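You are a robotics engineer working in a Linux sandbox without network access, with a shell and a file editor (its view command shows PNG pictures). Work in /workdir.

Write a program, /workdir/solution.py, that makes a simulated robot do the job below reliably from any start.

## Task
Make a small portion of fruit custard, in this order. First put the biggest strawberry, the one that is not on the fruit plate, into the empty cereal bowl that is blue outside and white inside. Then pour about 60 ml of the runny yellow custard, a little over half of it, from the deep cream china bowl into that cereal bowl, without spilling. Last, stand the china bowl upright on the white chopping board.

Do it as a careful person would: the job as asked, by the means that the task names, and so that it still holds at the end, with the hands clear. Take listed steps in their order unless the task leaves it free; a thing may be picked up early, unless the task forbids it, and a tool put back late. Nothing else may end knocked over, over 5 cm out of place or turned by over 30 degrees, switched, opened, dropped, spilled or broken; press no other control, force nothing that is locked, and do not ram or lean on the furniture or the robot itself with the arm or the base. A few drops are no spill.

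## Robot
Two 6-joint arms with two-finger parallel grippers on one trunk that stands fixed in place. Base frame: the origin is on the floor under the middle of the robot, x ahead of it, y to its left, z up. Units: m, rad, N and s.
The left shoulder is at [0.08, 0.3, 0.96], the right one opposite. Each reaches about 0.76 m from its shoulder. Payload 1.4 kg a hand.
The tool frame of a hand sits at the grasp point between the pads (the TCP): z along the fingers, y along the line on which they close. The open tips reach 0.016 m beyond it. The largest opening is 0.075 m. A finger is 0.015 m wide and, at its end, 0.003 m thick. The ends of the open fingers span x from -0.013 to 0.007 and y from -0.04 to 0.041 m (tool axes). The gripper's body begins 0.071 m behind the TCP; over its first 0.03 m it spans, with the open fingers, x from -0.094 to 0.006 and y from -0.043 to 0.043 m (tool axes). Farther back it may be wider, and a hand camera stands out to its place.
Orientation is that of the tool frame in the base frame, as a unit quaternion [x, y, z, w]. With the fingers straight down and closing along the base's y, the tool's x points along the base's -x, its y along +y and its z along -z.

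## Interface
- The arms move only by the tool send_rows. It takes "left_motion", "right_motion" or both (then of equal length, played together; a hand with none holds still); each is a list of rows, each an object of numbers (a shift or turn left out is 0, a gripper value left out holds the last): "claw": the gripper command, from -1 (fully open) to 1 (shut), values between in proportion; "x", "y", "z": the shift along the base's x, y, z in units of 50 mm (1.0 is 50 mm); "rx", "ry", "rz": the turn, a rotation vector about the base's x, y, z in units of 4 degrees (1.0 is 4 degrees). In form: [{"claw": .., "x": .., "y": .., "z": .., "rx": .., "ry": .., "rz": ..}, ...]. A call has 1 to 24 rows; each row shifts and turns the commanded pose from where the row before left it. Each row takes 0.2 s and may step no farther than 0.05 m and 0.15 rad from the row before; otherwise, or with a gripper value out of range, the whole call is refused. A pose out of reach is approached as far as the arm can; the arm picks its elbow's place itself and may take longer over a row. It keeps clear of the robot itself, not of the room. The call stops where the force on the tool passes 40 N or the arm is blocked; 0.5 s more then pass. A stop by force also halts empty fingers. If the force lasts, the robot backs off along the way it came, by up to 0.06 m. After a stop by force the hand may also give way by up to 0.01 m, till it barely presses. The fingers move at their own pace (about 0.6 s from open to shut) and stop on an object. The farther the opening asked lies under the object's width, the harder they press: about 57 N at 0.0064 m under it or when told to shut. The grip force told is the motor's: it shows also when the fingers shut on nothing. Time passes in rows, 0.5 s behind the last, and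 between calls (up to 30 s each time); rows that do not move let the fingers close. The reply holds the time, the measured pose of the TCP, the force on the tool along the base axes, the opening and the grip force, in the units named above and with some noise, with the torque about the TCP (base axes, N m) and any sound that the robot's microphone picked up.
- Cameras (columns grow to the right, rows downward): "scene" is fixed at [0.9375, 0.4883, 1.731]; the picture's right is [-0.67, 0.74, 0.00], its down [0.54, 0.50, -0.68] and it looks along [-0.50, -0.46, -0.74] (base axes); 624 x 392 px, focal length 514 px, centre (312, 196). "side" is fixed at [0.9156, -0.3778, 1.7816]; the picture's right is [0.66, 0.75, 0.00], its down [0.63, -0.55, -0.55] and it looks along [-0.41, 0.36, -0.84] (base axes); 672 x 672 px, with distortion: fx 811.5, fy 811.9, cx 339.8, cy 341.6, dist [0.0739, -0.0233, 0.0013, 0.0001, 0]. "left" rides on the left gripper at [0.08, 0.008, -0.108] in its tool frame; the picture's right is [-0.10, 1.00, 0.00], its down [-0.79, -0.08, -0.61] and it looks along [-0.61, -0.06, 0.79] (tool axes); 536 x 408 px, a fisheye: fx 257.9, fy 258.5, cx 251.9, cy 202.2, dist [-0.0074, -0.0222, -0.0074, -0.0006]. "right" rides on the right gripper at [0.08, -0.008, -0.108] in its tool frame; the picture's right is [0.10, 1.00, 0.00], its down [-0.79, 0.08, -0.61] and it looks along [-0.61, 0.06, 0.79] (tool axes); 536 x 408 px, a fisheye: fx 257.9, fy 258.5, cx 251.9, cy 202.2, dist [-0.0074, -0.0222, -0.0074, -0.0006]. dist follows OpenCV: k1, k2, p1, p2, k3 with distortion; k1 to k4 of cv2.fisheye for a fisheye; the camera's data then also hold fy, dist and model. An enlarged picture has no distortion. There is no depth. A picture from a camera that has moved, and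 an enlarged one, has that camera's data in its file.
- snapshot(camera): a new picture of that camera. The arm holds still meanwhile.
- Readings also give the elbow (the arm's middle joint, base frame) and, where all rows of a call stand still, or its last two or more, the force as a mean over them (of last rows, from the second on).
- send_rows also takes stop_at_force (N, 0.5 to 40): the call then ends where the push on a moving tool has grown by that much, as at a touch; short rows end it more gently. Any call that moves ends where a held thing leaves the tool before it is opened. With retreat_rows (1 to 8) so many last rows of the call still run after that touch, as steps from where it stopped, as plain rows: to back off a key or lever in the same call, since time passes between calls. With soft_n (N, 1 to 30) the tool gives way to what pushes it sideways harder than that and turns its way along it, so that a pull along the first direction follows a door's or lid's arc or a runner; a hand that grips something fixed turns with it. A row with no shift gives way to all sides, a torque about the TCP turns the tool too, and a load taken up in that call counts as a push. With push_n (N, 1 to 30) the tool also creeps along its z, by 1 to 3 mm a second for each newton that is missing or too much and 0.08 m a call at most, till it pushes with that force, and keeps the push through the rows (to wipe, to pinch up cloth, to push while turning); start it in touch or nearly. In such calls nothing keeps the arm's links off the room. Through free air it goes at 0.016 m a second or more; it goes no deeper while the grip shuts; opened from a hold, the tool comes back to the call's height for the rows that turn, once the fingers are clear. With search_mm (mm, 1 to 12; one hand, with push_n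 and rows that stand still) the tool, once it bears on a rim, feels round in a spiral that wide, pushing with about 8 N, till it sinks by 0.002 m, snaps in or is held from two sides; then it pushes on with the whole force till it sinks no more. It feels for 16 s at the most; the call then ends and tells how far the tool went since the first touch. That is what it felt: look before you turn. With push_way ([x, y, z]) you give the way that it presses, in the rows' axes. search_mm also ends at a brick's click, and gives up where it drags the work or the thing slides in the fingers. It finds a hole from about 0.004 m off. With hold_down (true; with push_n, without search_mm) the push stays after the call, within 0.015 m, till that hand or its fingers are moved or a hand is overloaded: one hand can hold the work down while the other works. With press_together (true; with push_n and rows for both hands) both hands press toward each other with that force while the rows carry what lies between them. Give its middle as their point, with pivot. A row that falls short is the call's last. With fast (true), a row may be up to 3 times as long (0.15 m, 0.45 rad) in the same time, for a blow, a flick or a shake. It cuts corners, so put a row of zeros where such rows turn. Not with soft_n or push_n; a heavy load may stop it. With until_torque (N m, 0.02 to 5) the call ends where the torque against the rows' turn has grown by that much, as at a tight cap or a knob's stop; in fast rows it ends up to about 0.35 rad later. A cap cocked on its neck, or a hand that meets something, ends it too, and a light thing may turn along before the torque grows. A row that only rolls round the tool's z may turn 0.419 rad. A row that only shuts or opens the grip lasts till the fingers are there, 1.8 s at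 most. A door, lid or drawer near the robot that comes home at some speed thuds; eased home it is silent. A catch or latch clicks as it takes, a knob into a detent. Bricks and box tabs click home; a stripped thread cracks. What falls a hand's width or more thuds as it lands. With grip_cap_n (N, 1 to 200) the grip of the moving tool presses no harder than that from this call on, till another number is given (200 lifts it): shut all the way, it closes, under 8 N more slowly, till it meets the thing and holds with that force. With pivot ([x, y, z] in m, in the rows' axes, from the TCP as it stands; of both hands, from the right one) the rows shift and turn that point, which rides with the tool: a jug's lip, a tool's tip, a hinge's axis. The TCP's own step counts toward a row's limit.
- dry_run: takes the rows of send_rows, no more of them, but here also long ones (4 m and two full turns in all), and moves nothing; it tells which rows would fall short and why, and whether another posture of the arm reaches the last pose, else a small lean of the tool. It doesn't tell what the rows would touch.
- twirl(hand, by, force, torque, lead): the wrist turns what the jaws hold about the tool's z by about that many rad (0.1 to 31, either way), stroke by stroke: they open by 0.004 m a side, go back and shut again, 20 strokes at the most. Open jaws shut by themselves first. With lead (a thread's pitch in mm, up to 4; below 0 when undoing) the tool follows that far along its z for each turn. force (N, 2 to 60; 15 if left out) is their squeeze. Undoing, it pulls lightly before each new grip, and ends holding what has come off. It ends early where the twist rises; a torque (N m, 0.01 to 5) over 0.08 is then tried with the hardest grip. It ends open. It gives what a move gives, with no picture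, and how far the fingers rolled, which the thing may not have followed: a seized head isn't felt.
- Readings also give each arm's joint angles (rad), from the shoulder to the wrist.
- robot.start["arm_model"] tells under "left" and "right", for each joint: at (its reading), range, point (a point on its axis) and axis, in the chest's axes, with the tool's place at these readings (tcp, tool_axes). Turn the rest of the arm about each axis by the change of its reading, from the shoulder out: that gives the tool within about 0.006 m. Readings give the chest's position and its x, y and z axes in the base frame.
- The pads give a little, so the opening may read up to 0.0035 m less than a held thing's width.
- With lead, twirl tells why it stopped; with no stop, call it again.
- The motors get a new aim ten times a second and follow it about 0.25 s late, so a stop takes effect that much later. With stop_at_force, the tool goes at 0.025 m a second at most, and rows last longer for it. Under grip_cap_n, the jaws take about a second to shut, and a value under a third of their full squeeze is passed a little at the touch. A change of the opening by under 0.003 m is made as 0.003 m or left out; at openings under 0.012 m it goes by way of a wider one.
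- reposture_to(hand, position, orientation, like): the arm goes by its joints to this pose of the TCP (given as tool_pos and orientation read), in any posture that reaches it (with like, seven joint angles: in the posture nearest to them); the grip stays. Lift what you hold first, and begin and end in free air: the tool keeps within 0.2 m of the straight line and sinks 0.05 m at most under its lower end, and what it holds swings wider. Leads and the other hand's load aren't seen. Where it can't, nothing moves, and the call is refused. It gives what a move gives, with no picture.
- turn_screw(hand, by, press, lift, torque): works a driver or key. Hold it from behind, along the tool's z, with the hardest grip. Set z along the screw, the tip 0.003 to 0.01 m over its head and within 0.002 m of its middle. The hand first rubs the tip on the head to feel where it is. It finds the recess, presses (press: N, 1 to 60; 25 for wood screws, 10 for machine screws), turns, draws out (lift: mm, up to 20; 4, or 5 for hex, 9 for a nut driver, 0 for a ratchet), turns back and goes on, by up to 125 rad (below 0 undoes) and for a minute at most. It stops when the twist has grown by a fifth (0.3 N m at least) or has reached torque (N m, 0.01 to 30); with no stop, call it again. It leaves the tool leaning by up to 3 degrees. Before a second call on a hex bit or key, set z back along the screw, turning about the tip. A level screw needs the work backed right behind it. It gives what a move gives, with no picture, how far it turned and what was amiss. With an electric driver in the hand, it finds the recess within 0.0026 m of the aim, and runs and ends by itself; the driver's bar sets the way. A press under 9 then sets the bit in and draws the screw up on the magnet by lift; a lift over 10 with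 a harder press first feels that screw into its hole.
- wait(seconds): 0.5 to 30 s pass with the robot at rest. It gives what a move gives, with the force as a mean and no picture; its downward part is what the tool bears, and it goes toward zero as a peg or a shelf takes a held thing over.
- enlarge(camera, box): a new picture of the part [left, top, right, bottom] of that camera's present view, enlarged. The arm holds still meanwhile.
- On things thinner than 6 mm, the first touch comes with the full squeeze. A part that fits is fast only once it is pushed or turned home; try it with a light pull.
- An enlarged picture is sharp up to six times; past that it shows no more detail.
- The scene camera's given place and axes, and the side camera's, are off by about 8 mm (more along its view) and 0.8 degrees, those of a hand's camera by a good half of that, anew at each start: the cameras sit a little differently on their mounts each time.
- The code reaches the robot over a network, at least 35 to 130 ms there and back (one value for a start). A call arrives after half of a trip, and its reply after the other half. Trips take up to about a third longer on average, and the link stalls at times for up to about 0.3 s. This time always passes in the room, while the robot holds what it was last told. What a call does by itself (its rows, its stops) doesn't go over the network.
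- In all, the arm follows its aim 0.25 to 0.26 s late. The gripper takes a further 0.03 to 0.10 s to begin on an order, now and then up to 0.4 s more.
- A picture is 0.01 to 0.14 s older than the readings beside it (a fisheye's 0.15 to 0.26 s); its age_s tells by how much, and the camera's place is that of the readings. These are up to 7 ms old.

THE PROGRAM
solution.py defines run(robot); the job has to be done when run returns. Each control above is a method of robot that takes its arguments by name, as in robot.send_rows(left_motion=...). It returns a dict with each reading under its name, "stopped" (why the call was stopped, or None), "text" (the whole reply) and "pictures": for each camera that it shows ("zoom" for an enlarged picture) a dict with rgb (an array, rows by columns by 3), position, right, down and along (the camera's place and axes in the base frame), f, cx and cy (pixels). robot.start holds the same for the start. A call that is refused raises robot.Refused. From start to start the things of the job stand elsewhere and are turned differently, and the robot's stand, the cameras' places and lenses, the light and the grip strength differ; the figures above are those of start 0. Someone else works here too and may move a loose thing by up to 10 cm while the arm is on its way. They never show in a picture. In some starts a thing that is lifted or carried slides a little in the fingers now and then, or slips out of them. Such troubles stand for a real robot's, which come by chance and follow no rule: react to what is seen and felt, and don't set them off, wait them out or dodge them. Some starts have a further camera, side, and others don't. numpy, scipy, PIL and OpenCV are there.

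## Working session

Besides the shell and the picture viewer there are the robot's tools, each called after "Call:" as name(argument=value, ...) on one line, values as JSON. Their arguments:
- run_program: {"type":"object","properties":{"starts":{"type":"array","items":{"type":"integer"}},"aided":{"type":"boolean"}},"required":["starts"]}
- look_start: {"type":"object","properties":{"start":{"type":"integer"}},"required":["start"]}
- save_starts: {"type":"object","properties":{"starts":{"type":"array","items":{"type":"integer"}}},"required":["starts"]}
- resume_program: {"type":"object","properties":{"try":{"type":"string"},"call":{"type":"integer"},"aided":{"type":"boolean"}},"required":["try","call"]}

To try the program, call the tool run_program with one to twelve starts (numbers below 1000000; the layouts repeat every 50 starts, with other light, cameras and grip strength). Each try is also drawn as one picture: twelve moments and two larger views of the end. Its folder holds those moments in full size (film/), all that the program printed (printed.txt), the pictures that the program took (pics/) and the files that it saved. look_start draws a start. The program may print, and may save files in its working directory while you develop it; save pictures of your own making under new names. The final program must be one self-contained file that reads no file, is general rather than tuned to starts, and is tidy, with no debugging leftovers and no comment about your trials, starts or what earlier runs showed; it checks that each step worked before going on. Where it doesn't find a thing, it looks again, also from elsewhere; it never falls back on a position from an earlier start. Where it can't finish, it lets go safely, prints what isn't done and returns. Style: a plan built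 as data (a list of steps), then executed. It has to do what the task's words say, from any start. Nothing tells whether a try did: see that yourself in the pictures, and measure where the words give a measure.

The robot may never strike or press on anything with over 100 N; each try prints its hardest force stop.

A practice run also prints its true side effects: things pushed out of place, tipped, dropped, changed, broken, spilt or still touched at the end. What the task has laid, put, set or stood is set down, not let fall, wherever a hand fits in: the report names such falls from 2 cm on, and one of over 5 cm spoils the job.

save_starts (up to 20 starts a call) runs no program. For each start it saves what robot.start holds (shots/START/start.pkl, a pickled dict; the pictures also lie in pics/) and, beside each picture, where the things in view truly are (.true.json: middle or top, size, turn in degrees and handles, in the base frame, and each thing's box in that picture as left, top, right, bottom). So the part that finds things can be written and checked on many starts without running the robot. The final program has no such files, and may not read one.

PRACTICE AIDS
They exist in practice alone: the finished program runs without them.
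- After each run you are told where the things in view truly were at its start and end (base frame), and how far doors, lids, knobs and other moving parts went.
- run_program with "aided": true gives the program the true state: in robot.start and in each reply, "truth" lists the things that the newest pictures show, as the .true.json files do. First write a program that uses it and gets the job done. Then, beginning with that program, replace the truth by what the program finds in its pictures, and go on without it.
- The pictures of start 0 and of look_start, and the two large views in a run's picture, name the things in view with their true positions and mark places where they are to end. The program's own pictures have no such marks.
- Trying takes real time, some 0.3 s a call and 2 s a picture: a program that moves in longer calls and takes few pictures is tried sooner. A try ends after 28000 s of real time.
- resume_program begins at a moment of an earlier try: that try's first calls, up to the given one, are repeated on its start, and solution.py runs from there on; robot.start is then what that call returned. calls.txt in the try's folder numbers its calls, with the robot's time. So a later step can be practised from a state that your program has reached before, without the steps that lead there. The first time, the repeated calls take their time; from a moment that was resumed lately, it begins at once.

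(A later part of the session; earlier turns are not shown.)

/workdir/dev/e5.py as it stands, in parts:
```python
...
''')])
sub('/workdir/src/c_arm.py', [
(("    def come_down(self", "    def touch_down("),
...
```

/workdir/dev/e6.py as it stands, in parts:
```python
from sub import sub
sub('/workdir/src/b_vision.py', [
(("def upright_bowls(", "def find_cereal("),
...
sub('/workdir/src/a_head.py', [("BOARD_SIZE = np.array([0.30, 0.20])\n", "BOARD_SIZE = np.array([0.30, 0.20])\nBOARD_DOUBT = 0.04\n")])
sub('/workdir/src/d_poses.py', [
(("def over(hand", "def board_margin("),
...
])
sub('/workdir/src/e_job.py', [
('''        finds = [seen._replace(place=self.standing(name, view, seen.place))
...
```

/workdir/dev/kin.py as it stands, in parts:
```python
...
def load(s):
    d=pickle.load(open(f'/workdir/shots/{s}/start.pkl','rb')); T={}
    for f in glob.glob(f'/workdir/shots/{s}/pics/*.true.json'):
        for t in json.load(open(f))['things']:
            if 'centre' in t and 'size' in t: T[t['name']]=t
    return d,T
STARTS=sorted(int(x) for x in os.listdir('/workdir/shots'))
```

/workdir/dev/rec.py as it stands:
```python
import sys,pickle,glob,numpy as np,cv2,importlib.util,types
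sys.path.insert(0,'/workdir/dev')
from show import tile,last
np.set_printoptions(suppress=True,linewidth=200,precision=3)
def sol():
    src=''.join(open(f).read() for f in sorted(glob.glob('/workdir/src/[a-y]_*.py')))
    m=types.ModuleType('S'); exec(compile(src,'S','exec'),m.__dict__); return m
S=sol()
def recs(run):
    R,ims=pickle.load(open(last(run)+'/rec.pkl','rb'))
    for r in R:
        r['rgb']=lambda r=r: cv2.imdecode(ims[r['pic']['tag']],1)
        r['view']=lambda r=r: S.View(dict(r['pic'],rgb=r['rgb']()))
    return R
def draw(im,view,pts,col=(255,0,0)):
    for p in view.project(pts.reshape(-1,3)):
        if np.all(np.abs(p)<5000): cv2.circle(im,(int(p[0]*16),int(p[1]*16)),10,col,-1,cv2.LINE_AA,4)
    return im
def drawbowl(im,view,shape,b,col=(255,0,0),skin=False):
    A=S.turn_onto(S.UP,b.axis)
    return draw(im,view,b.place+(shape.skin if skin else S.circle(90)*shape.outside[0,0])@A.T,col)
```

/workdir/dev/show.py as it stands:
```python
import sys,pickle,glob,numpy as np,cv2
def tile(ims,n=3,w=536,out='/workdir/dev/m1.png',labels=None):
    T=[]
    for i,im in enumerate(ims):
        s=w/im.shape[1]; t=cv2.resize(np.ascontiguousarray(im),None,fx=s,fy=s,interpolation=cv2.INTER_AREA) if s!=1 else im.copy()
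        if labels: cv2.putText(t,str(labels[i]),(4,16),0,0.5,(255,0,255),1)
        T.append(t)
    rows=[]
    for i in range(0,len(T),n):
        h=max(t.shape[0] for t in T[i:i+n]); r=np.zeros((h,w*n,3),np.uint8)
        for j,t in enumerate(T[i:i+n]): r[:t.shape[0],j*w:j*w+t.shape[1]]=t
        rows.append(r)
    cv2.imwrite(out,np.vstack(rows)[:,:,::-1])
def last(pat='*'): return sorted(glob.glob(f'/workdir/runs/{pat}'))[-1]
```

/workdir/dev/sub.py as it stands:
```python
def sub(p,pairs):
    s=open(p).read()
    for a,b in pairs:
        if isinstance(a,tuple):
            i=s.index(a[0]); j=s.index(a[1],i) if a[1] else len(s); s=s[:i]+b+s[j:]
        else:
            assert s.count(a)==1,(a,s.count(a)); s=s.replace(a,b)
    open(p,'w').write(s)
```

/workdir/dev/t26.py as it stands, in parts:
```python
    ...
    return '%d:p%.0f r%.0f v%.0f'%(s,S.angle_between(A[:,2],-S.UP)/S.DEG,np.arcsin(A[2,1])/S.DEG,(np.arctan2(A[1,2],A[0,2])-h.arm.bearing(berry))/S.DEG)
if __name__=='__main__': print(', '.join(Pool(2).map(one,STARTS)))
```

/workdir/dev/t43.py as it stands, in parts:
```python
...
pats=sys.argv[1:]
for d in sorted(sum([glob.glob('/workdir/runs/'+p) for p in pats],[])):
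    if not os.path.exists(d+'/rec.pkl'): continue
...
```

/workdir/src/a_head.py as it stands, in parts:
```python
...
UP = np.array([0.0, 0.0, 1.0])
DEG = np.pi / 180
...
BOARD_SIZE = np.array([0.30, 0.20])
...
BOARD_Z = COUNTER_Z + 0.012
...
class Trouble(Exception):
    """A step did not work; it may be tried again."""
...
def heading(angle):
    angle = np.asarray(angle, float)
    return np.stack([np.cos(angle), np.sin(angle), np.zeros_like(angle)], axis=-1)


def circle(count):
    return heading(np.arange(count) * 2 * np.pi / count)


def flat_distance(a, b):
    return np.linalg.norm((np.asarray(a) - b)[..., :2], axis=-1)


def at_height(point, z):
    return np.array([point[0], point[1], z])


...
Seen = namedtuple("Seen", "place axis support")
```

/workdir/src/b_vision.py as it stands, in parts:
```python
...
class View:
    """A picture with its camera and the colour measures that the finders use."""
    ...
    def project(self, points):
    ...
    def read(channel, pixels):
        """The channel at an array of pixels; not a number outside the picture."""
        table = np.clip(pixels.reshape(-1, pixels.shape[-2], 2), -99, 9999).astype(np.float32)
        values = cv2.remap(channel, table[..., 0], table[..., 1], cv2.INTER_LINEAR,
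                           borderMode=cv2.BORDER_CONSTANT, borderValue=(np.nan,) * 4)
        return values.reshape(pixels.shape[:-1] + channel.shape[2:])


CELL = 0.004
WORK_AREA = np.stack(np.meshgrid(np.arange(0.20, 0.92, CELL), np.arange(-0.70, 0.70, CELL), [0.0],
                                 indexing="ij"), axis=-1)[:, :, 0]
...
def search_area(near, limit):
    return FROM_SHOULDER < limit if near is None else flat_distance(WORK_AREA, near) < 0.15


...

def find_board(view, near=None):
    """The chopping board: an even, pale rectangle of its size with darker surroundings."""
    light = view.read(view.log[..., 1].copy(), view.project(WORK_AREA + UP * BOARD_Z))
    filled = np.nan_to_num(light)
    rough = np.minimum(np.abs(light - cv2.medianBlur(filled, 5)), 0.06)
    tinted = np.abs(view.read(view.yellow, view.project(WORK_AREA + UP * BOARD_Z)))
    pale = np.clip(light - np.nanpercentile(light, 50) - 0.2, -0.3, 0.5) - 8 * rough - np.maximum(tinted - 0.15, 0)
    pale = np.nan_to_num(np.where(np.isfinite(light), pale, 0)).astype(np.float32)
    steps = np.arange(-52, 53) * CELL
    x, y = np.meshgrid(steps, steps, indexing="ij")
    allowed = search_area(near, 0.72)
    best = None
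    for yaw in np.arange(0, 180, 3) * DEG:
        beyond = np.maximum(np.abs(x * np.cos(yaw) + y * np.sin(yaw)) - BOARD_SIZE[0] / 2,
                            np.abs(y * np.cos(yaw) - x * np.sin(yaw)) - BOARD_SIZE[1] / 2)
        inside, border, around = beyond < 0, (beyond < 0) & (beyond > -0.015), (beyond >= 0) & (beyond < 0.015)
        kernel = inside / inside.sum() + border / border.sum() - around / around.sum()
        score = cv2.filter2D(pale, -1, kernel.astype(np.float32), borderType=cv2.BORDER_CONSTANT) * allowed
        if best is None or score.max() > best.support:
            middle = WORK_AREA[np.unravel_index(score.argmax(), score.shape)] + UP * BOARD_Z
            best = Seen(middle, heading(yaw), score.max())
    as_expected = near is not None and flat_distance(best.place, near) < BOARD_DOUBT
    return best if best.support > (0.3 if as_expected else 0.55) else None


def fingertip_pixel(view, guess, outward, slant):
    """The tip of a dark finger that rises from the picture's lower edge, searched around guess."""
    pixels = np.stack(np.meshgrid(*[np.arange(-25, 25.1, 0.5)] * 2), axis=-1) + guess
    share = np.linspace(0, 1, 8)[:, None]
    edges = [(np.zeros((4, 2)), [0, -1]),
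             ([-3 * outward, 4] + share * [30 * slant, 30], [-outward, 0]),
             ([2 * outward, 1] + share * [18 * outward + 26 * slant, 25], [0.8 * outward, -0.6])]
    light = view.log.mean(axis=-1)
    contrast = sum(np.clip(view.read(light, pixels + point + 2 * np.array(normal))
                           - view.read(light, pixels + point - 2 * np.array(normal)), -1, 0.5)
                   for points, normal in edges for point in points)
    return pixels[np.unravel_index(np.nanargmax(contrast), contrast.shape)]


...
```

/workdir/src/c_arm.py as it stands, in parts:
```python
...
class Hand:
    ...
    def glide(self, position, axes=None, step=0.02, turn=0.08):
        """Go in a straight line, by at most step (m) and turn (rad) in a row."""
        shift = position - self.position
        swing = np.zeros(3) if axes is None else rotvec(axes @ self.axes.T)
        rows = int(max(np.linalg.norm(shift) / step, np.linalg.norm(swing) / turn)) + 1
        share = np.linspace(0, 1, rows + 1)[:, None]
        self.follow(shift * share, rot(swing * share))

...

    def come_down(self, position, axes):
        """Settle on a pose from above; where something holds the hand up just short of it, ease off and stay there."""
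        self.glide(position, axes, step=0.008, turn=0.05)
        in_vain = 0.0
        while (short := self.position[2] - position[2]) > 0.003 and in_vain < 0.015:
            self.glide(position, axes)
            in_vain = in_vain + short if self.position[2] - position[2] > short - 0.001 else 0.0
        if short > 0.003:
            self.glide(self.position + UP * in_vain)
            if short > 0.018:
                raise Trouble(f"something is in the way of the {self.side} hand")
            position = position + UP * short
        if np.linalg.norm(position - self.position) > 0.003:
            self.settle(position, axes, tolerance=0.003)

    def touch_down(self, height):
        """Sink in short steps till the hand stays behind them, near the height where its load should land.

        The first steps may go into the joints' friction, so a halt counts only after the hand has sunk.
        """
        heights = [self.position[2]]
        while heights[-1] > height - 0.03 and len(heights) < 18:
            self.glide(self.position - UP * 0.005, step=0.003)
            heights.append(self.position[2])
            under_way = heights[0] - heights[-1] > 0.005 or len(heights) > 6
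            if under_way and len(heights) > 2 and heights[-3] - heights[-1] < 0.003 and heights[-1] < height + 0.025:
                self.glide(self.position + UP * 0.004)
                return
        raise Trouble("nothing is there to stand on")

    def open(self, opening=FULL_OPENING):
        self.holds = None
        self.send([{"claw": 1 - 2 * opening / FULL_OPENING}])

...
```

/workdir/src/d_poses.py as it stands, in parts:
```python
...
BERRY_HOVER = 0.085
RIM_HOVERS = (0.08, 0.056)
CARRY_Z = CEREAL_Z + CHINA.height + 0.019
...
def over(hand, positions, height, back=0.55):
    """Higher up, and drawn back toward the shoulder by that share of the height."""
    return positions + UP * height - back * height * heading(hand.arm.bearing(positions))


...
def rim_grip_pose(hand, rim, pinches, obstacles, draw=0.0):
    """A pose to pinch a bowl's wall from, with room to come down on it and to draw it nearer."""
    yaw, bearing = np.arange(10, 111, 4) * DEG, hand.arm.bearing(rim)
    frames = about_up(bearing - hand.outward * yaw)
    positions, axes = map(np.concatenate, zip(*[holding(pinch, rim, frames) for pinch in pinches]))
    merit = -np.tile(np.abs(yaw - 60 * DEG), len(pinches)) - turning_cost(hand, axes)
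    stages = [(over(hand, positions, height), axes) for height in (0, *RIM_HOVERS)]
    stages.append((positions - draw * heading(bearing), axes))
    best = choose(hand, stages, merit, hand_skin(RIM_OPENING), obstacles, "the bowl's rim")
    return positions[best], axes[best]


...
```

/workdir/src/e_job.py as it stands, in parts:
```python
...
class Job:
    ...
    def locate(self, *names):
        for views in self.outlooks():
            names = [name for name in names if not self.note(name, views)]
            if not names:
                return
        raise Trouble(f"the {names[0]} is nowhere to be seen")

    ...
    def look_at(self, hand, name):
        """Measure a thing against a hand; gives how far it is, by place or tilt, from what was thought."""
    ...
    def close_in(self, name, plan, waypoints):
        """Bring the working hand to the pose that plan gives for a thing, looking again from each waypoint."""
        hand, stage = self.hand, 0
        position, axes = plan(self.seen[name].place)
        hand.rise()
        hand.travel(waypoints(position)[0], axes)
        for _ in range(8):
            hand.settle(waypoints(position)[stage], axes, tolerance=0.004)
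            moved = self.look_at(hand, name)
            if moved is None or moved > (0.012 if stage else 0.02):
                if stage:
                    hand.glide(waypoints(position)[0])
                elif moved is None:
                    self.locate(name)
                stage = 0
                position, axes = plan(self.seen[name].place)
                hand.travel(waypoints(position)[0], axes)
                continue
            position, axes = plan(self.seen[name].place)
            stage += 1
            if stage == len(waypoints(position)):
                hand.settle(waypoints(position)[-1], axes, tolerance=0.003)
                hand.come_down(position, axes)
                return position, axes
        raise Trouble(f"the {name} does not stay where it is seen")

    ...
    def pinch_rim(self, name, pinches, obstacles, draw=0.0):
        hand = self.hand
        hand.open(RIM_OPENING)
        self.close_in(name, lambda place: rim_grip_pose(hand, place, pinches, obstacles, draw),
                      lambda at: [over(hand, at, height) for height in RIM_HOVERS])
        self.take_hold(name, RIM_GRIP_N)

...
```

View /workdir/dev/m1.png

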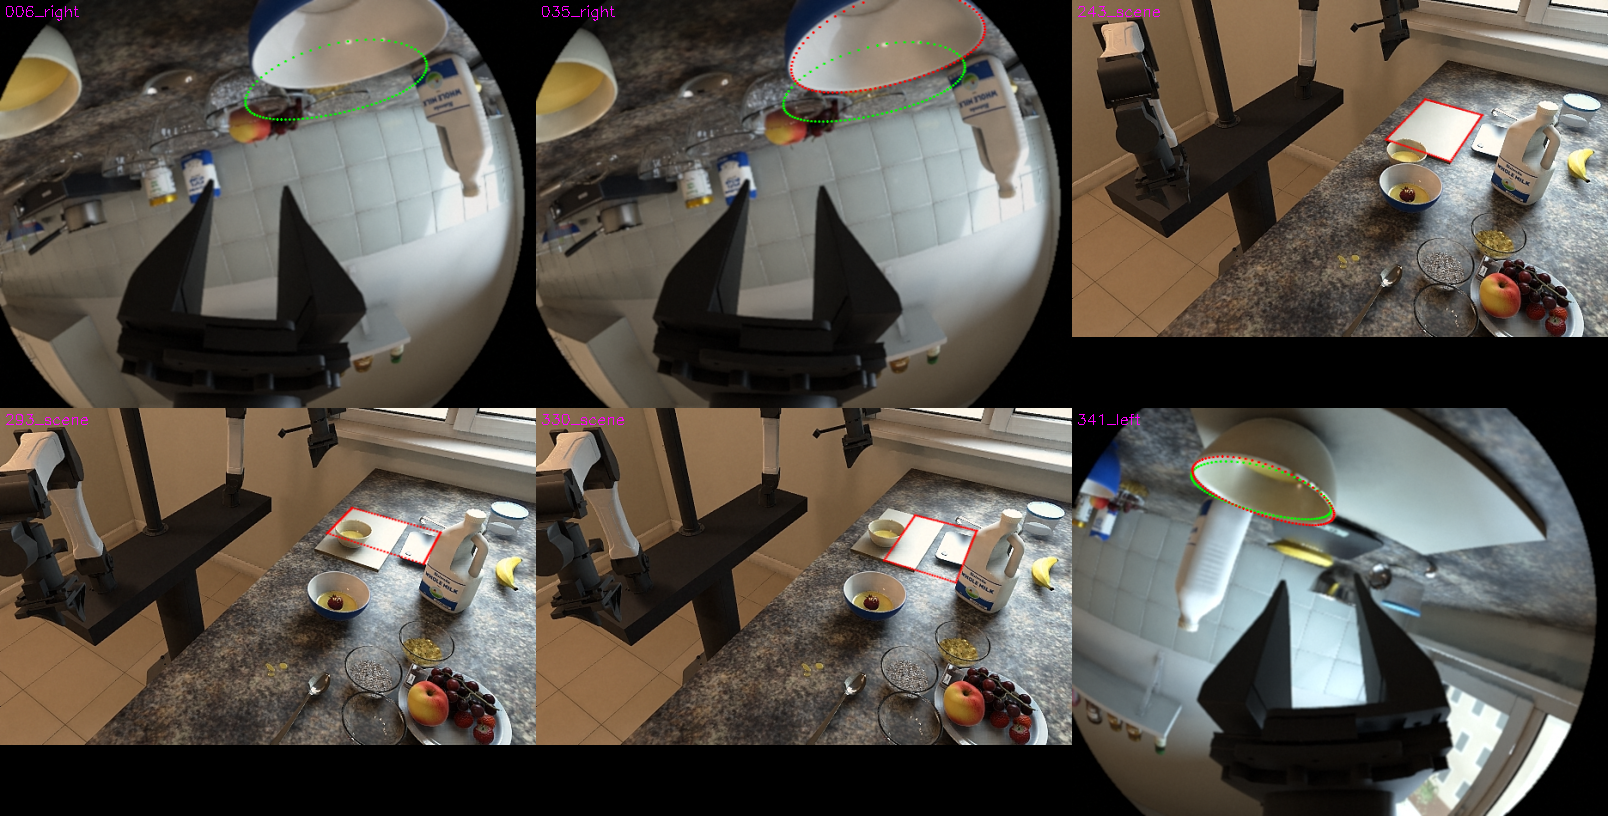

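```bash
cd /workdir/dev; cat > t46.py <<'E'
from rec import *
import glob,os,sys,inspect
src=''.join(open(f).read() for f in ['/workdir/src/b_vision.py'])
i=src.index('def find_board'); j=src.index('def fingertip_pixel')
body=src[i:j].replace('def find_board','def maps').replace('    best = None\n','    best = None; M=[]\n').replace('        if best is None or','        M.append(score)\n        if best is None or').replace('    as_expected =','    return np.array(M),pale\n    as_expected =')
exec(body,S.__dict__)
for d in sorted(sum([glob.glob('/workdir/runs/'+p) for p in sys.argv[1:]],[])):
    if not os.path.exists(d+'/rec.pkl'): continue
    R=[r for r in recs(os.path.basename(d)) if r['f']=='find_board']; out=[]
    first={}
    for r in R:
        tag=r['pic']['tag']; cam=tag[4:]
        if r['args'][0] is None:
            if r['out']: first[cam]=r['out']
            continue
        if not first: continue
        ref=first.get(cam) or list(first.values())[0]
        M,pale=S.maps(r['view'](),r['args'][0])
        yaw=np.arange(0,180,3)*S.DEG
        okyaw=np.abs(S.heading(yaw)@ref[1])>np.cos(7*S.DEG)
        okp=S.flat_distance(S.WORK_AREA,r['args'][0])<0.025
        loc=(M[okyaw]*okp).max()
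        if M.max()>loc+0.02 or loc<0.5: out.append('%s %.2f/%.2f'%(tag,loc,M.max()))
    print(os.path.basename(d),len(R),' | '.join(out),flush=True)
E
(python t46.py '021*' '025*' '027*' > o1.txt &  python t46.py '022*' '026*' > o2.txt; wait); cat o1.txt o2.txt
```

```text
021_start15 6 
021_start16 6 115_scene 0.09/0.61
021_start17 6 
021_start18 6 
021_start19 6 
021_start20 6 170_scene 0.28/0.36
021_start21 6 122_scene 0.13/0.46
021_start22 6 
025_start1034 8 
025_start1135 7 186_side 0.31/0.41
025_start1236 8 
025_start1337 16 102_scene 0.32/0.41 | 106_scene 0.59/0.70 | 124_scene 0.54/0.57 | 127_scene 0.54/0.57 | 152_side 0.66/0.69
025_start224 7 111_scene 0.36/0.36 | 115_scene 0.35/0.35 | 116_side 0.33/0.33
025_start325 7 
025_start831 8 
025_start933 8 
027_start2106 6 
027_start2226 6 
027_start2311 7 146_scene 0.47/0.47 | 169_scene 0.66/1.05
027_start2409 26 295_scene 0.61/0.63 | 314_scene 0.47/0.85 | 330_scene 0.58/0.62 | 332_scene 0.58/0.62 | 355_scene 0.55/0.91 | 395_scene 0.47/0.89 | 410_scene 0.56/0.62 | 412_scene 0.56/0.62 | 442_scene 0.57/0.93 | 462_scene 0.57/0.62 | 464_scene 0.57/0.62 | 486_scene 0.56/0.94 | 505_scene 0.58/0.61
027_start2505 4 
027_start2607 4 
027_start2708 4 
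027_start2825 4 
022_start123 6 133_scene 0.11/0.58
022_start224 2 
022_start325 2 
022_start427 6 
022_start528 6 
022_start629 5 
022_start730 6 
022_start831 6 282_scene 0.08/0.56
026_start1135 7 132_side 0.33/0.41
026_start1438 8 
026_start1539 8 
026_start1600 8 
026_start1701 8 
026_start1802 8 147_side 1.29/1.33
026_start1903 8 
026_start2004 8 130_scene 0.46/0.54
```

```bash
cd /workdir/dev; cat > t47.py <<'E'
from rec import *
ims=[];lab=[]
def board(im,v,b,col):
    ax=np.array([b[1],np.cross(S.UP,b[1])]); c=np.array([[1,1],[1,-1],[-1,-1],[-1,1],[1,1]])*S.BOARD_SIZE/2@ax+b[0]
    draw(im,v,np.concatenate([np.linspace(c[i],c[i+1],30) for i in range(4)]),col)
for run,tag in (('021_start16','115_scene'),('021_start21','122_scene'),('022_start123','133_scene'),('022_start831','282_scene'),('025_start1337','106_scene'),('025_start224','115_scene'),('027_start2311','169_scene'),('027_start2311','146_scene'),('027_start2409','314_scene')):
  for r in recs(run):
    if r['f']=='find_board' and r['pic']['tag']==tag:
        v=r['view'](); im=r['rgb']().copy()
        f=S.find_board(v,*r['args'])
        if f: board(im,v,f,(255,0,0))
        draw(im,v,r['args'][0]+S.circle(20)*0.01,(0,255,0))
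        ims.append(im);lab.append(run+' '+tag); break
tile(ims,3,labels=lab)
E
python t47.py
```

```text
(no output)
```

View /workdir/dev/m1.png

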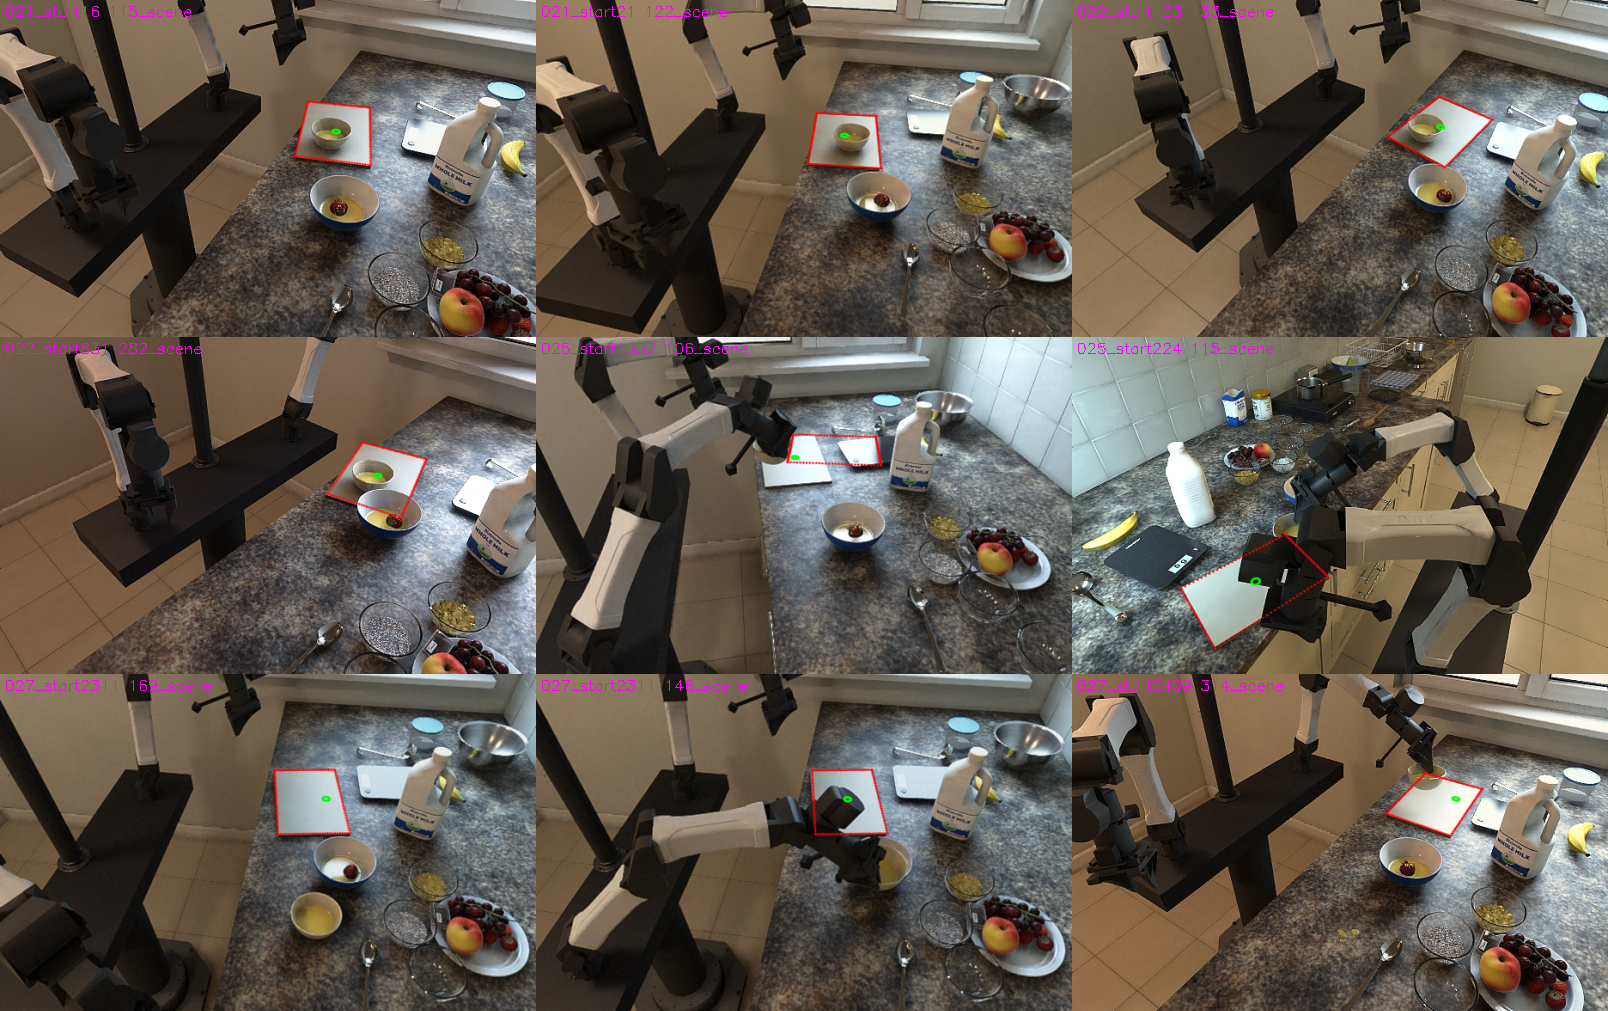

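```bash
cd /workdir/dev; cat kin.py | head -30; cat > t48.py <<'E'
from rec import *
from kin import load,STARTS
import glob,os,re
D=[]
def add(name,v,s,primed):
    T=load(s%50)[1]['chopping board']
    px=v.project(S.WORK_AREA+S.UP*S.BOARD_Z)
    D.append(dict(name=name,light=v.read(v.log[...,1].copy(),px).astype(np.float16),tint=v.read(v.yellow,px).astype(np.float16),c=np.array(T['centre']),yaw=T['yaw'],primed=primed))
for s in STARTS:
    d,T=load(s)
    for cam in ('scene','side'):
        if cam in d['pictures']: add('shot%d_%s'%(s,cam),S.View(d['pictures'][cam]),s,False)
for d in sorted(glob.glob('/workdir/runs/02[1-7]*')+glob.glob('/workdir/runs/01[789]*')):
    if not os.path.exists(d+'/rec.pkl'): continue
    s=int(d.split('start')[1]); seen=set()
    for r in recs(os.path.basename(d)):
        if r['f']=='find_board' and r['pic']['tag'] not in seen and len(seen)<12:
            seen.add(r['pic']['tag']); add(os.path.basename(d)+'_'+r['pic']['tag'],r['view'](),s,r['args'][0] is not None if r['args'] else False)
pickle.dump(D,open('boards.pkl','wb')); print(len(D))
E
python t48.py
```

```text
import numpy as np, pickle, json, glob, os
from scipy.spatial.transform import Rotation as Rot
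J=[0,1,3,4,5,6]
def skew(a): return np.array([[0,-a[2],a[1]],[a[2],0,-a[0]],[-a[1],a[0],0]])
class Arm:
    def __init__(s,start,side):
        m=start['arm_model'][side]; c=np.array(start['chest position'])
        s.at=np.array(m['at'])[J]; s.lo,s.hi=np.array(m['range'])[J].T
        s.pt=np.array(m['point'])[J]+c; ax=np.array(m['axis'])[J]; s.ax=ax/np.linalg.norm(ax,axis=1)[:,None]
        s.tcp=np.array(m['tcp'])+c; s.R0=Rot.from_matrix(np.array(m['tool_axes']).T).as_matrix()
        s.K=[skew(a) for a in s.ax]; s.K2=[k@k for k in s.K]
    def fk(s,q):
        R=np.eye(3); t=np.zeros(3); P=np.empty((6,3)); A=np.empty((6,3))
        for i in range(6):
            P[i]=R@s.pt[i]+t; A[i]=R@s.ax[i]
            d=q[i]-s.at[i]
            R=R@(np.eye(3)+np.sin(d)*s.K[i]+(1-np.cos(d))*s.K2[i]); t=P[i]-R@s.pt[i]
        return R@s.tcp+t,R@s.R0,P,A
    def ik(s,p,R,q=None,it=40,m=0.0):
        q=s.at.copy() if q is None else q.copy()
        for _ in range(it):
            pp,RR,P,A=s.fk(q)
            E=R@RR.T
            e=np.r_[p-pp,0.2*Rot.from_matrix(E).as_rotvec()]
            if e@e<1e-8: break
            Jm=np.vstack([np.cross(A,pp-P).T,0.2*A.T])
            dq=np.linalg.solve(Jm.T@Jm+1e-4*np.eye(6),Jm.T@e)
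            dq*=min(1,0.5/np.abs(dq).max())
            q=np.clip(q+dq,s.lo+m,s.hi-m)
        return q,np.linalg.norm(e)
476
```

```bash
cd /workdir/dev; cat > t49.py <<'E'
from rec import *
from multiprocessing import Pool
D=pickle.load(open('boards.pkl','rb')); CELL=S.CELL; DEG=S.DEG
steps=np.arange(-52,53)*CELL; x,y=np.meshgrid(steps,steps,indexing='ij'); YAW=np.arange(0,180,3)*DEG
BEY=[np.maximum(np.abs(x*np.cos(a)+y*np.sin(a))-0.15,np.abs(y*np.cos(a)-x*np.sin(a))-0.1) for a in YAW]
def F(m,k): k=k.astype(np.float32); return cv2.filter2D(m,-1,k/k.sum(),borderType=cv2.BORDER_CONSTANT)
def pale_of(d):
    light=d['light'].astype(np.float32); filled=np.nan_to_num(light)
    rough=np.minimum(np.abs(light-cv2.medianBlur(filled,5)),0.06); tinted=np.abs(d['tint'].astype(np.float32))
    pale=np.clip(light-np.nanpercentile(light,50)-0.2,-0.3,0.5)-8*rough-np.maximum(tinted-0.15,0)
    return np.nan_to_num(np.where(np.isfinite(light),pale,0)).astype(np.float32)
def variants(d):
    p=pale_of(d); pos=np.clip(p,0,0.3)/0.3; out={}
    I=np.array([F(p,b<0) for b in BEY]); B=np.array([F(p,(b<0)&(b>-0.015)) for b in BEY]); A=np.array([F(p,(b>=0)&(b<0.015)) for b in BEY])
    A2=np.array([F(pos,(b>=0.005)&(b<0.02)) for b in BEY]); I2=np.array([F(pos,b<0) for b in BEY]); B2=np.array([F(pos,(b<0)&(b>-0.015)) for b in BEY])
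    return {'old':I+B-A,'a0.7':I+B-A-0.7*A2,'a1.4':I+B-A-1.4*A2,'bin1.5':0.5*(I2+B2)-1.5*A2+0.15,'mix':0.5*(I+B-A)+0.3*(I2+B2)-1.2*A2}
def one(d):
    allowed=(S.flat_distance(S.WORK_AREA,d['c'])<0.15) if d['primed'] else S.FROM_SHOULDER<0.72
    okyaw=np.abs(np.cos(YAW-d['yaw']*DEG))>np.cos(5*DEG); dist=S.flat_distance(S.WORK_AREA,d['c']); res={}
    for k,M in variants(d).items():
        M=np.where(allowed,M,-9); L=np.where(okyaw[:,None,None]&(dist<0.036),M,-9); i=np.unravel_index(L.argmax(),L.shape)
        near=(np.abs(np.cos(YAW-YAW[i[0]]))>np.cos(16*DEG))[:,None,None]&(S.flat_distance(S.WORK_AREA,S.WORK_AREA[i[1],i[2]])<0.04)
        res[k]=(L.max(),np.where(near,-9,M).max(),dist[i[1],i[2]])
    return res
if __name__=='__main__':
    cv2.setNumThreads(1)
    R=Pool(2).map(one,D,8); pickle.dump(R,open('boardres.pkl','wb'))
    for k in R[0]:
        a=np.array([r[k] for r in R]); m=a[:,0]-a[:,1]
        print(k,'true pct',np.percentile(a[:,0],[0,2,5,10,25,50]).round(2),'false pct',np.percentile(a[:,1],[50,90,98,100]).round(2),'margin pct',np.percentile(m,[0,1,2,5,10,50]).round(2),'wrong',(m<0).sum())
        print('   ',' '.join('%s %.2f/%.2f'%(D[i]['name'].replace('start',''),a[i,0],a[i,1]) for i in np.argsort(m)[:16] if m[i]<0.02))
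E
timeout 570 python t49.py
```

```text
old true pct [-0.29  0.42  0.55  0.66  0.81  0.98] false pct [0.65 0.78 0.82 0.85] margin pct [-0.71 -0.09 -0.06  0.01  0.11  0.33] wrong 20
    021_21_104_scene -0.29/0.41 022_831_262_scene 0.20/0.49 021_16_100_scene 0.39/0.53 025_1337_106_scene 0.59/0.70 025_1135_186_side 0.31/0.41 022_730_098_scene 0.68/0.77 025_1337_102_scene 0.32/0.41 026_1135_132_side 0.33/0.41 021_20_170_scene 0.28/0.36 026_2004_130_scene 0.46/0.54 017_9_244_side 0.71/0.77 025_1337_124_scene 0.54/0.57 027_2409_332_scene 0.58/0.62 027_2409_330_scene 0.58/0.62 025_1337_127_scene 0.54/0.57 017_8_129_scene 0.61/0.64
a0.7 true pct [-0.37  0.32  0.46  0.56  0.76  0.93] false pct [0.51 0.64 0.7  0.75] margin pct [-0.59 -0.05 -0.02  0.07  0.16  0.41] wrong 16
    021_21_104_scene -0.37/0.22 025_1337_106_scene 0.37/0.48 025_1337_102_scene 0.14/0.24 021_20_170_scene 0.20/0.28 022_831_262_scene 0.17/0.25 022_730_098_scene 0.44/0.48 021_16_100_scene 0.32/0.35 027_2409_332_scene 0.40/0.42 017_8_129_scene 0.38/0.40 025_224_001_scene 0.47/0.48 022_224_001_scene 0.47/0.48 027_2409_330_scene 0.40/0.42 027_2409_295_scene 0.42/0.44 shot224_scene 0.47/0.48 027_2409_293_scene 0.42/0.43 025_1337_124_scene 0.32/0.32
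a1.4 true pct [-0.42  0.17  0.33  0.46  0.71  0.88] false pct [0.4  0.53 0.61 0.68] margin pct [-0.63 -0.05 -0.01  0.07  0.21  0.49] wrong 11
    021_21_104_scene -0.42/0.22 025_1337_102_scene -0.03/0.07 025_1337_106_scene 0.16/0.26 021_20_170_scene 0.11/0.20 022_224_001_scene 0.39/0.45 025_224_001_scene 0.39/0.45 shot224_scene 0.40/0.45 017_8_129_scene 0.16/0.20 022_831_262_scene 0.13/0.18 022_730_098_scene 0.20/0.21 027_2409_332_scene 0.23/0.23 025_1135_186_side -0.02/-0.02 027_2409_330_scene 0.23/0.22 027_2409_295_scene 0.25/0.24 017_9_244_side 0.44/0.43 027_2409_293_scene 0.26/0.24
bin1.5 true pct [0.18 0.43 0.54 0.6  0.75 0.85] false pct [0.59 0.68 0.73 0.79] margin pct [-0.18 -0.06 -0.04  0.04  0.11  0.26] wrong 14
    021_21_104_scene 0.18/0.36 shot29_scene 0.55/0.64 025_1337_102_scene 0.33/0.41 027_2409_295_scene 0.42/0.49 025_1337_106_scene 0.42/0.48 027_2409_332_scene 0.43/0.48 027_2409_293_scene 0.43/0.48 027_2409_330_scene 0.43/0.48 shot224_scene 0.57/0.62 025_224_001_scene 0.57/0.62 022_224_001_scene 0.57/0.62 017_8_129_scene 0.36/0.39 shot25_side 0.47/0.50 shot25_scene 0.68/0.69 026_1600_120_scene 0.59/0.58 025_1337_124_scene 0.40/0.39
mix true pct [-0.17  0.34  0.49  0.55  0.75  0.89] false pct [0.52 0.63 0.68 0.72] margin pct [-0.42 -0.05 -0.02  0.07  0.15  0.36] wrong 14
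    021_21_104_scene -0.17/0.25 025_1337_106_scene 0.35/0.45 025_1337_102_scene 0.18/0.27 027_2409_332_scene 0.37/0.42 027_2409_295_scene 0.38/0.43 027_2409_330_scene 0.37/0.41 027_2409_293_scene 0.38/0.42 025_224_001_scene 0.49/0.52 022_224_001_scene 0.49/0.52 shot224_scene 0.50/0.52 021_20_170_scene 0.28/0.29 017_8_129_scene 0.33/0.35 022_730_098_scene 0.41/0.42 shot29_scene 0.54/0.54 017_9_244_side 0.58/0.58
```

```bash
cd /workdir/dev; python - <<'E'
import pickle,numpy as np
D=pickle.load(open('boards.pkl','rb')); R=pickle.load(open('boardres.pkl','rb'))
for k in ('a1.4','a0.7'):
  print(k,'unprimed low:',' '.join('%s %.2f/%.2f'%(d['name'].replace('start',''),r[k][0],r[k][1]) for d,r in zip(D,R) if not d['primed'] and r[k][0]<0.6))
k='a1.4'
print('primed low:',' '.join('%s %.2f/%.2f'%(d['name'].replace('start',''),r[k][0],r[k][1]) for d,r in zip(D,R) if d['primed'] and r[k][0]<0.35))
print('false high',' '.join('%s %.2f/%.2f'%(d['name'].replace('start',''),r[k][0],r[k][1]) for d,r in zip(D,R) if r[k][1]>0.45 and r[k][0]<r[k][1]+0.25))
print(np.percentile([r[k][2] for d,r in zip(D,R) if d['name'].startswith('shot')],[50,90,99]))
E
```

```text
a1.4 unprimed low: shot8_scene 0.57/0.20 shot21_scene 0.58/0.21 shot25_scene 0.56/0.53 shot25_side 0.23/0.17 shot29_scene 0.51/0.44 shot37_scene 0.59/0.21 shot224_scene 0.40/0.45 shot253_scene 0.43/0.20 shot763_scene 0.48/0.20 shot1988_scene 0.39/0.34 017_6_307_scene 0.50/0.24 017_6_325_scene 0.51/0.24 017_8_001_scene 0.56/0.20 017_8_129_scene 0.16/0.20 017_9_244_side 0.44/0.43 017_9_264_side 0.41/0.19 017_9_290_side 0.48/0.19 021_16_100_scene 0.24/0.20 021_20_154_scene 0.44/0.24 021_21_001_scene 0.58/0.22 021_21_104_scene -0.42/0.22 022_123_110_scene 0.44/0.27 022_224_001_scene 0.39/0.45 022_629_002_side 0.43/0.28 022_730_098_scene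 0.20/0.21 022_831_262_scene 0.13/0.18 025_1337_001_scene 0.28/0.19 025_224_001_scene 0.39/0.45
a0.7 unprimed low: shot25_side 0.40/0.36 shot29_scene 0.59/0.49 shot224_scene 0.47/0.48 shot253_scene 0.57/0.34 shot1988_scene 0.53/0.41 017_6_307_scene 0.51/0.28 017_6_325_scene 0.53/0.29 017_8_129_scene 0.38/0.40 017_9_244_side 0.56/0.52 017_9_264_side 0.57/0.40 021_16_100_scene 0.32/0.35 021_20_154_scene 0.48/0.34 021_21_104_scene -0.37/0.22 022_123_110_scene 0.51/0.38 022_224_001_scene 0.47/0.48 022_629_002_side 0.47/0.36 022_730_098_scene 0.44/0.48 022_831_262_scene 0.17/0.25 025_1337_001_scene 0.55/0.41 025_224_001_scene 0.47/0.48
primed low: 021_20_170_scene 0.11/0.20 021_21_122_scene 0.25/-0.06 022_730_116_scene 0.35/0.08 025_1135_186_side -0.02/-0.02 025_1337_102_scene -0.03/0.07 025_1337_106_scene 0.16/0.26 025_1337_124_scene 0.11/0.07 025_1337_127_scene 0.11/0.06 025_224_111_scene 0.33/0.25 025_224_115_scene 0.32/0.26 025_224_116_side 0.23/-0.05 026_1135_132_side 0.00/-0.03 026_2004_130_scene 0.17/0.09 027_2311_146_scene 0.22/0.01 027_2311_149_scene 0.34/0.23 027_2311_196_scene 0.32/0.17 027_2409_293_scene 0.26/0.24 027_2409_295_scene 0.25/0.24 027_2409_330_scene 0.23/0.22 027_2409_332_scene 0.23/0.23
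false high shot25_scene 0.56/0.53 shot224_scene 0.40/0.45 shot610_side 0.84/0.62 025_1135_185_scene 0.83/0.67 025_325_216_side 0.66/0.55 025_325_221_side 0.65/0.55 026_1135_131_scene 0.84/0.68 026_2004_136_side 0.79/0.61
[0.01124702 0.02027545 0.03217519]
```

```bash
cd /workdir/dev; python - <<'E'
from sub import sub
sub('/workdir/src/b_vision.py',[
(("def find_board(","def fingertip_pixel("),'''def find_board(view, near=None):
    """The chopping board: an even, pale rectangle of its size, with nothing of the kind around it.

    A poor likeness, as of a board that is half hidden, counts only where the board is expected.
    """
    pixels = view.project(WORK_AREA + UP * BOARD_Z)
    light, tinted = view.read(view.log[..., 1].copy(), pixels), np.abs(view.read(view.yellow, pixels))
    rough = np.minimum(np.abs(light - cv2.medianBlur(np.nan_to_num(light), 5)), 0.06)
    pale = np.clip(light - np.nanpercentile(light, 50) - 0.2, -0.3, 0.5) - 8 * rough - np.maximum(tinted - 0.15, 0)
    pale = np.nan_to_num(pale).astype(np.float32)
    x, y = np.meshgrid(*[np.arange(-52, 53) * CELL] * 2, indexing="ij")
    yaws = np.arange(0, 180, 3) * DEG

    def likeness(yaw):
        beyond = np.maximum(np.abs(x * np.cos(yaw) + y * np.sin(yaw)) - BOARD_SIZE[0] / 2,
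                            np.abs(y * np.cos(yaw) - x * np.sin(yaw)) - BOARD_SIZE[1] / 2)
        inside, border, around, farther = (band / np.float32(band.sum()) for band in (
            (low <= beyond) & (beyond < high) for low, high in ((-1, 0), (-0.015, 0), (0, 0.015), (0.005, 0.02))))
        return (cv2.filter2D(pale, -1, inside + border - around, borderType=cv2.BORDER_CONSTANT)
                - 4.7 * cv2.filter2D(np.clip(pale, 0, 0.3), -1, farther, borderType=cv2.BORDER_CONSTANT))

    scores, least = np.array([likeness(yaw) for yaw in yaws]) * search_area(near, 0.72), 0.5
    if near is not None and scores.max() < least:
        scores, least = scores * (flat_distance(WORK_AREA, near) < 0.02), 0.1
    turn, row, column = np.unravel_index(scores.argmax(), scores.shape)
    board = Seen(WORK_AREA[row, column] + UP * BOARD_Z, heading(yaws[turn]), scores.max())
    return board if board.support > least else None


'''),
])
E
cat > t50.py <<'E'
from rec import *
import glob,os,time
from kin import load
ims=[];lab=[]
def board(im,v,b,col):
    ax=np.array([b[1],np.cross(S.UP,b[1])]); c=np.array([[1,1],[1,-1],[-1,-1],[-1,1],[1,1]])*S.BOARD_SIZE/2@ax+b[0]
    draw(im,v,np.concatenate([np.linspace(c[i],c[i+1],30) for i in range(4)]),col)
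for d in sorted(glob.glob('/workdir/runs/02[1-7]*')):
    if not os.path.exists(d+'/rec.pkl'): continue
    R=recs(os.path.basename(d)); s=int(d.split('start')[1]); T=load(s%50)[1]['chopping board']
    c=[r for r in R if 'left' in r['pic']['tag'] and r['pic'].get('model')=='fisheye' and r['f'] in('find_cereal','find_china')]
    c=[r for r in c if r['f']=='find_cereal'][:1]+[r for r in c if r['f']=='find_china' and r['args'][0] is None][:1]
    for r in c:
        v=r['view'](); t=time.time(); f=S.find_board(v); t=time.time()-t
        print(os.path.basename(d),r['pic']['tag'],'None' if f is None else '%.2f err %s'%(f.support,((f.place-T['centre'])*1000).round()[:2]),'%.1fs'%t,end=' | ')
        if len(ims)<6 and (r['f']=='find_china' or s in (15,16,17)):
            im=r['rgb']().copy(); board(im,v,(S.at_height(T['centre'],S.BOARD_Z),S.heading(T['yaw']*S.DEG)),(0,255,0))
            if f: board(im,v,f,(255,0,0))
            ims.append(im); lab.append(os.path.basename(d)+r['pic']['tag'])
tile(ims,3,labels=lab)
E
python t50.py
```

```text
021_start15 055_left 0.75 err [4. 1.] 0.4s | 021_start16 031_left None 0.4s | 021_start17 040_left 0.61 err [-10.  -1.] 0.4s | 021_start18 025_left 0.65 err [15. -1.] 0.4s | 021_start19 036_left 0.66 err [ 6. -2.] 0.4s | 021_start20 040_left 0.53 err [20.  0.] 0.4s | 021_start21 034_left 0.59 err [-3. -2.] 0.5s | 021_start22 034_left 0.80 err [23.  7.] 0.5s | 022_start123 036_left None 0.5s | 022_start224 033_left 0.58 err [-3. -6.] 0.4s | 022_start325 046_left None 0.4s | 022_start325 228_left 0.58 err [ 0. -9.] 0.4s | 022_start427 035_left 0.58 err [  9. -14.] 0.4s | 022_start528 037_left 0.52 err [ 7. 11.] 0.4s | 022_start629 039_left 0.61 err [5. 3.] 0.4s | 022_start730 031_left 0.62 err [20. -8.] 0.4s | 022_start831 041_left 0.82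 err [14.  0.] 0.4s | 025_start1034 038_left 0.57 err [ 2. -4.] 0.4s | 025_start1135 035_left None 0.4s | 025_start1236 039_left 0.78 err [-4. -6.] 0.4s | 025_start1337 034_left None 0.4s | 025_start224 035_left None 0.4s | 025_start325 059_left None 0.4s | 025_start831 033_left 0.70 err [14. -4.] 0.4s | 025_start933 038_left 0.53 err [21. 10.] 0.4s | 026_start1135 034_left 0.53 err [-6. -9.] 0.4s | 026_start1438 040_left None 0.4s | 026_start1539 054_left None 0.4s | 026_start1600 035_left None 0.4s | 026_start1701 040_left None 0.4s | 026_start1802 072_left 0.66 err [ 1. -6.] 0.4s | 026_start1903 036_left None 0.4s | 026_start2004 034_left None 0.4s | 027_start2106 041_left None 0.4s | 027_start2226 060_left 0.53 err [ 1. -9.] 0.4s | 027_start2311 051_left 0.69 err [9. 7.] 0.4s | 027_start2409 068_left 0.60 err [ 1. -8.] 0.4s | 027_start2409 248_left None 0.4s | 027_start2505 034_left 0.56 err [-17. -17.] 0.4s | 027_start2607 037_left 0.60 err [ -7. -10.] 0.4s | 027_start2708 029_left None 0.4s | 027_start2825 059_left None 0.5s | 
```

View /workdir/dev/m1.png

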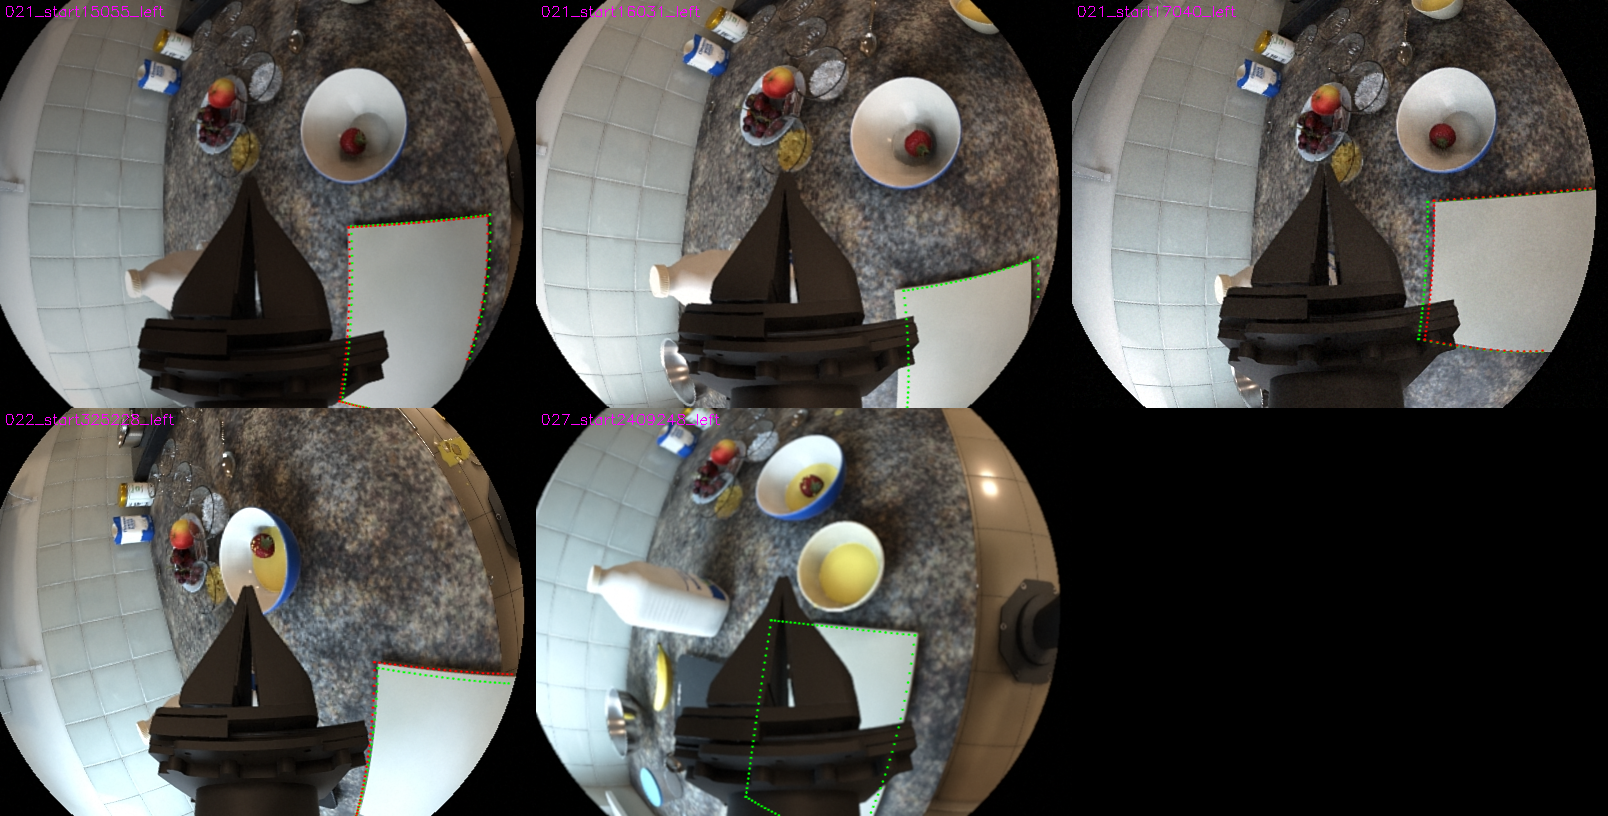

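```bash
cd /workdir/dev; python - <<'E'
from sub import sub
sub('/workdir/src/c_arm.py',[
(("    def come_down(","    def touch_down("),'''    def come_down(self, position, axes):
        """Settle on a pose from above; where something holds the hand just short of it, ease off and stay there."""
        self.glide(position, axes, step=0.008, turn=0.05)
        in_vain = np.zeros(3)
        for _ in range(10):
            before = self.position
            if np.linalg.norm(position - before) < 0.003 or np.abs(in_vain).max() > 0.015:
                break
            self.glide(position, axes)
            in_vain = np.where(np.abs(self.position - before) < 0.001, in_vain + position - before, 0.0)
        if np.abs(in_vain).max() > 0.005:
            self.glide(self.position - in_vain)
        if np.linalg.norm(position - self.position) > 0.018:
            raise Trouble(f"something is in the way of the {self.side} hand")

'''),
])
sub('/workdir/src/d_poses.py',[
("RIM_HOVERS = (0.08, 0.056)","RIM_HOVERS = ((0.08, 0.85), (0.056, 0.55))"),
("    stages = [(over(hand, positions, height), axes) for height in (0, *RIM_HOVERS)]\n    stages.append((positions - draw * heading(bearing), axes))\n",
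 "    stages = [(positions, axes), (positions - draw * heading(bearing), axes)]\n    stages += [(over(hand, positions, *hover), axes) for hover in RIM_HOVERS]\n"),
])
sub('/workdir/src/e_job.py',[
("[over(hand, at, height) for height in RIM_HOVERS]","[over(hand, at, *hover) for hover in RIM_HOVERS]"),
("""                elif moved is None:
                    self.locate(name)
""","""                elif moved is None:
                    hand.glide(over(hand, hand.position, 0.015, back=4))
                    if self.look_at(hand, name) is None:
                        self.locate(name)
"""),
])
E
timeout 550 python t12.py $(seq 0 31) $(seq 33 39) | grep -n "NO"; echo done
```

```text
7: 6 cereal R0.637 board R0.80 | fall  5  lipoff 12 NONE relay [553.  93.] ok margin 82  0.0
done
```

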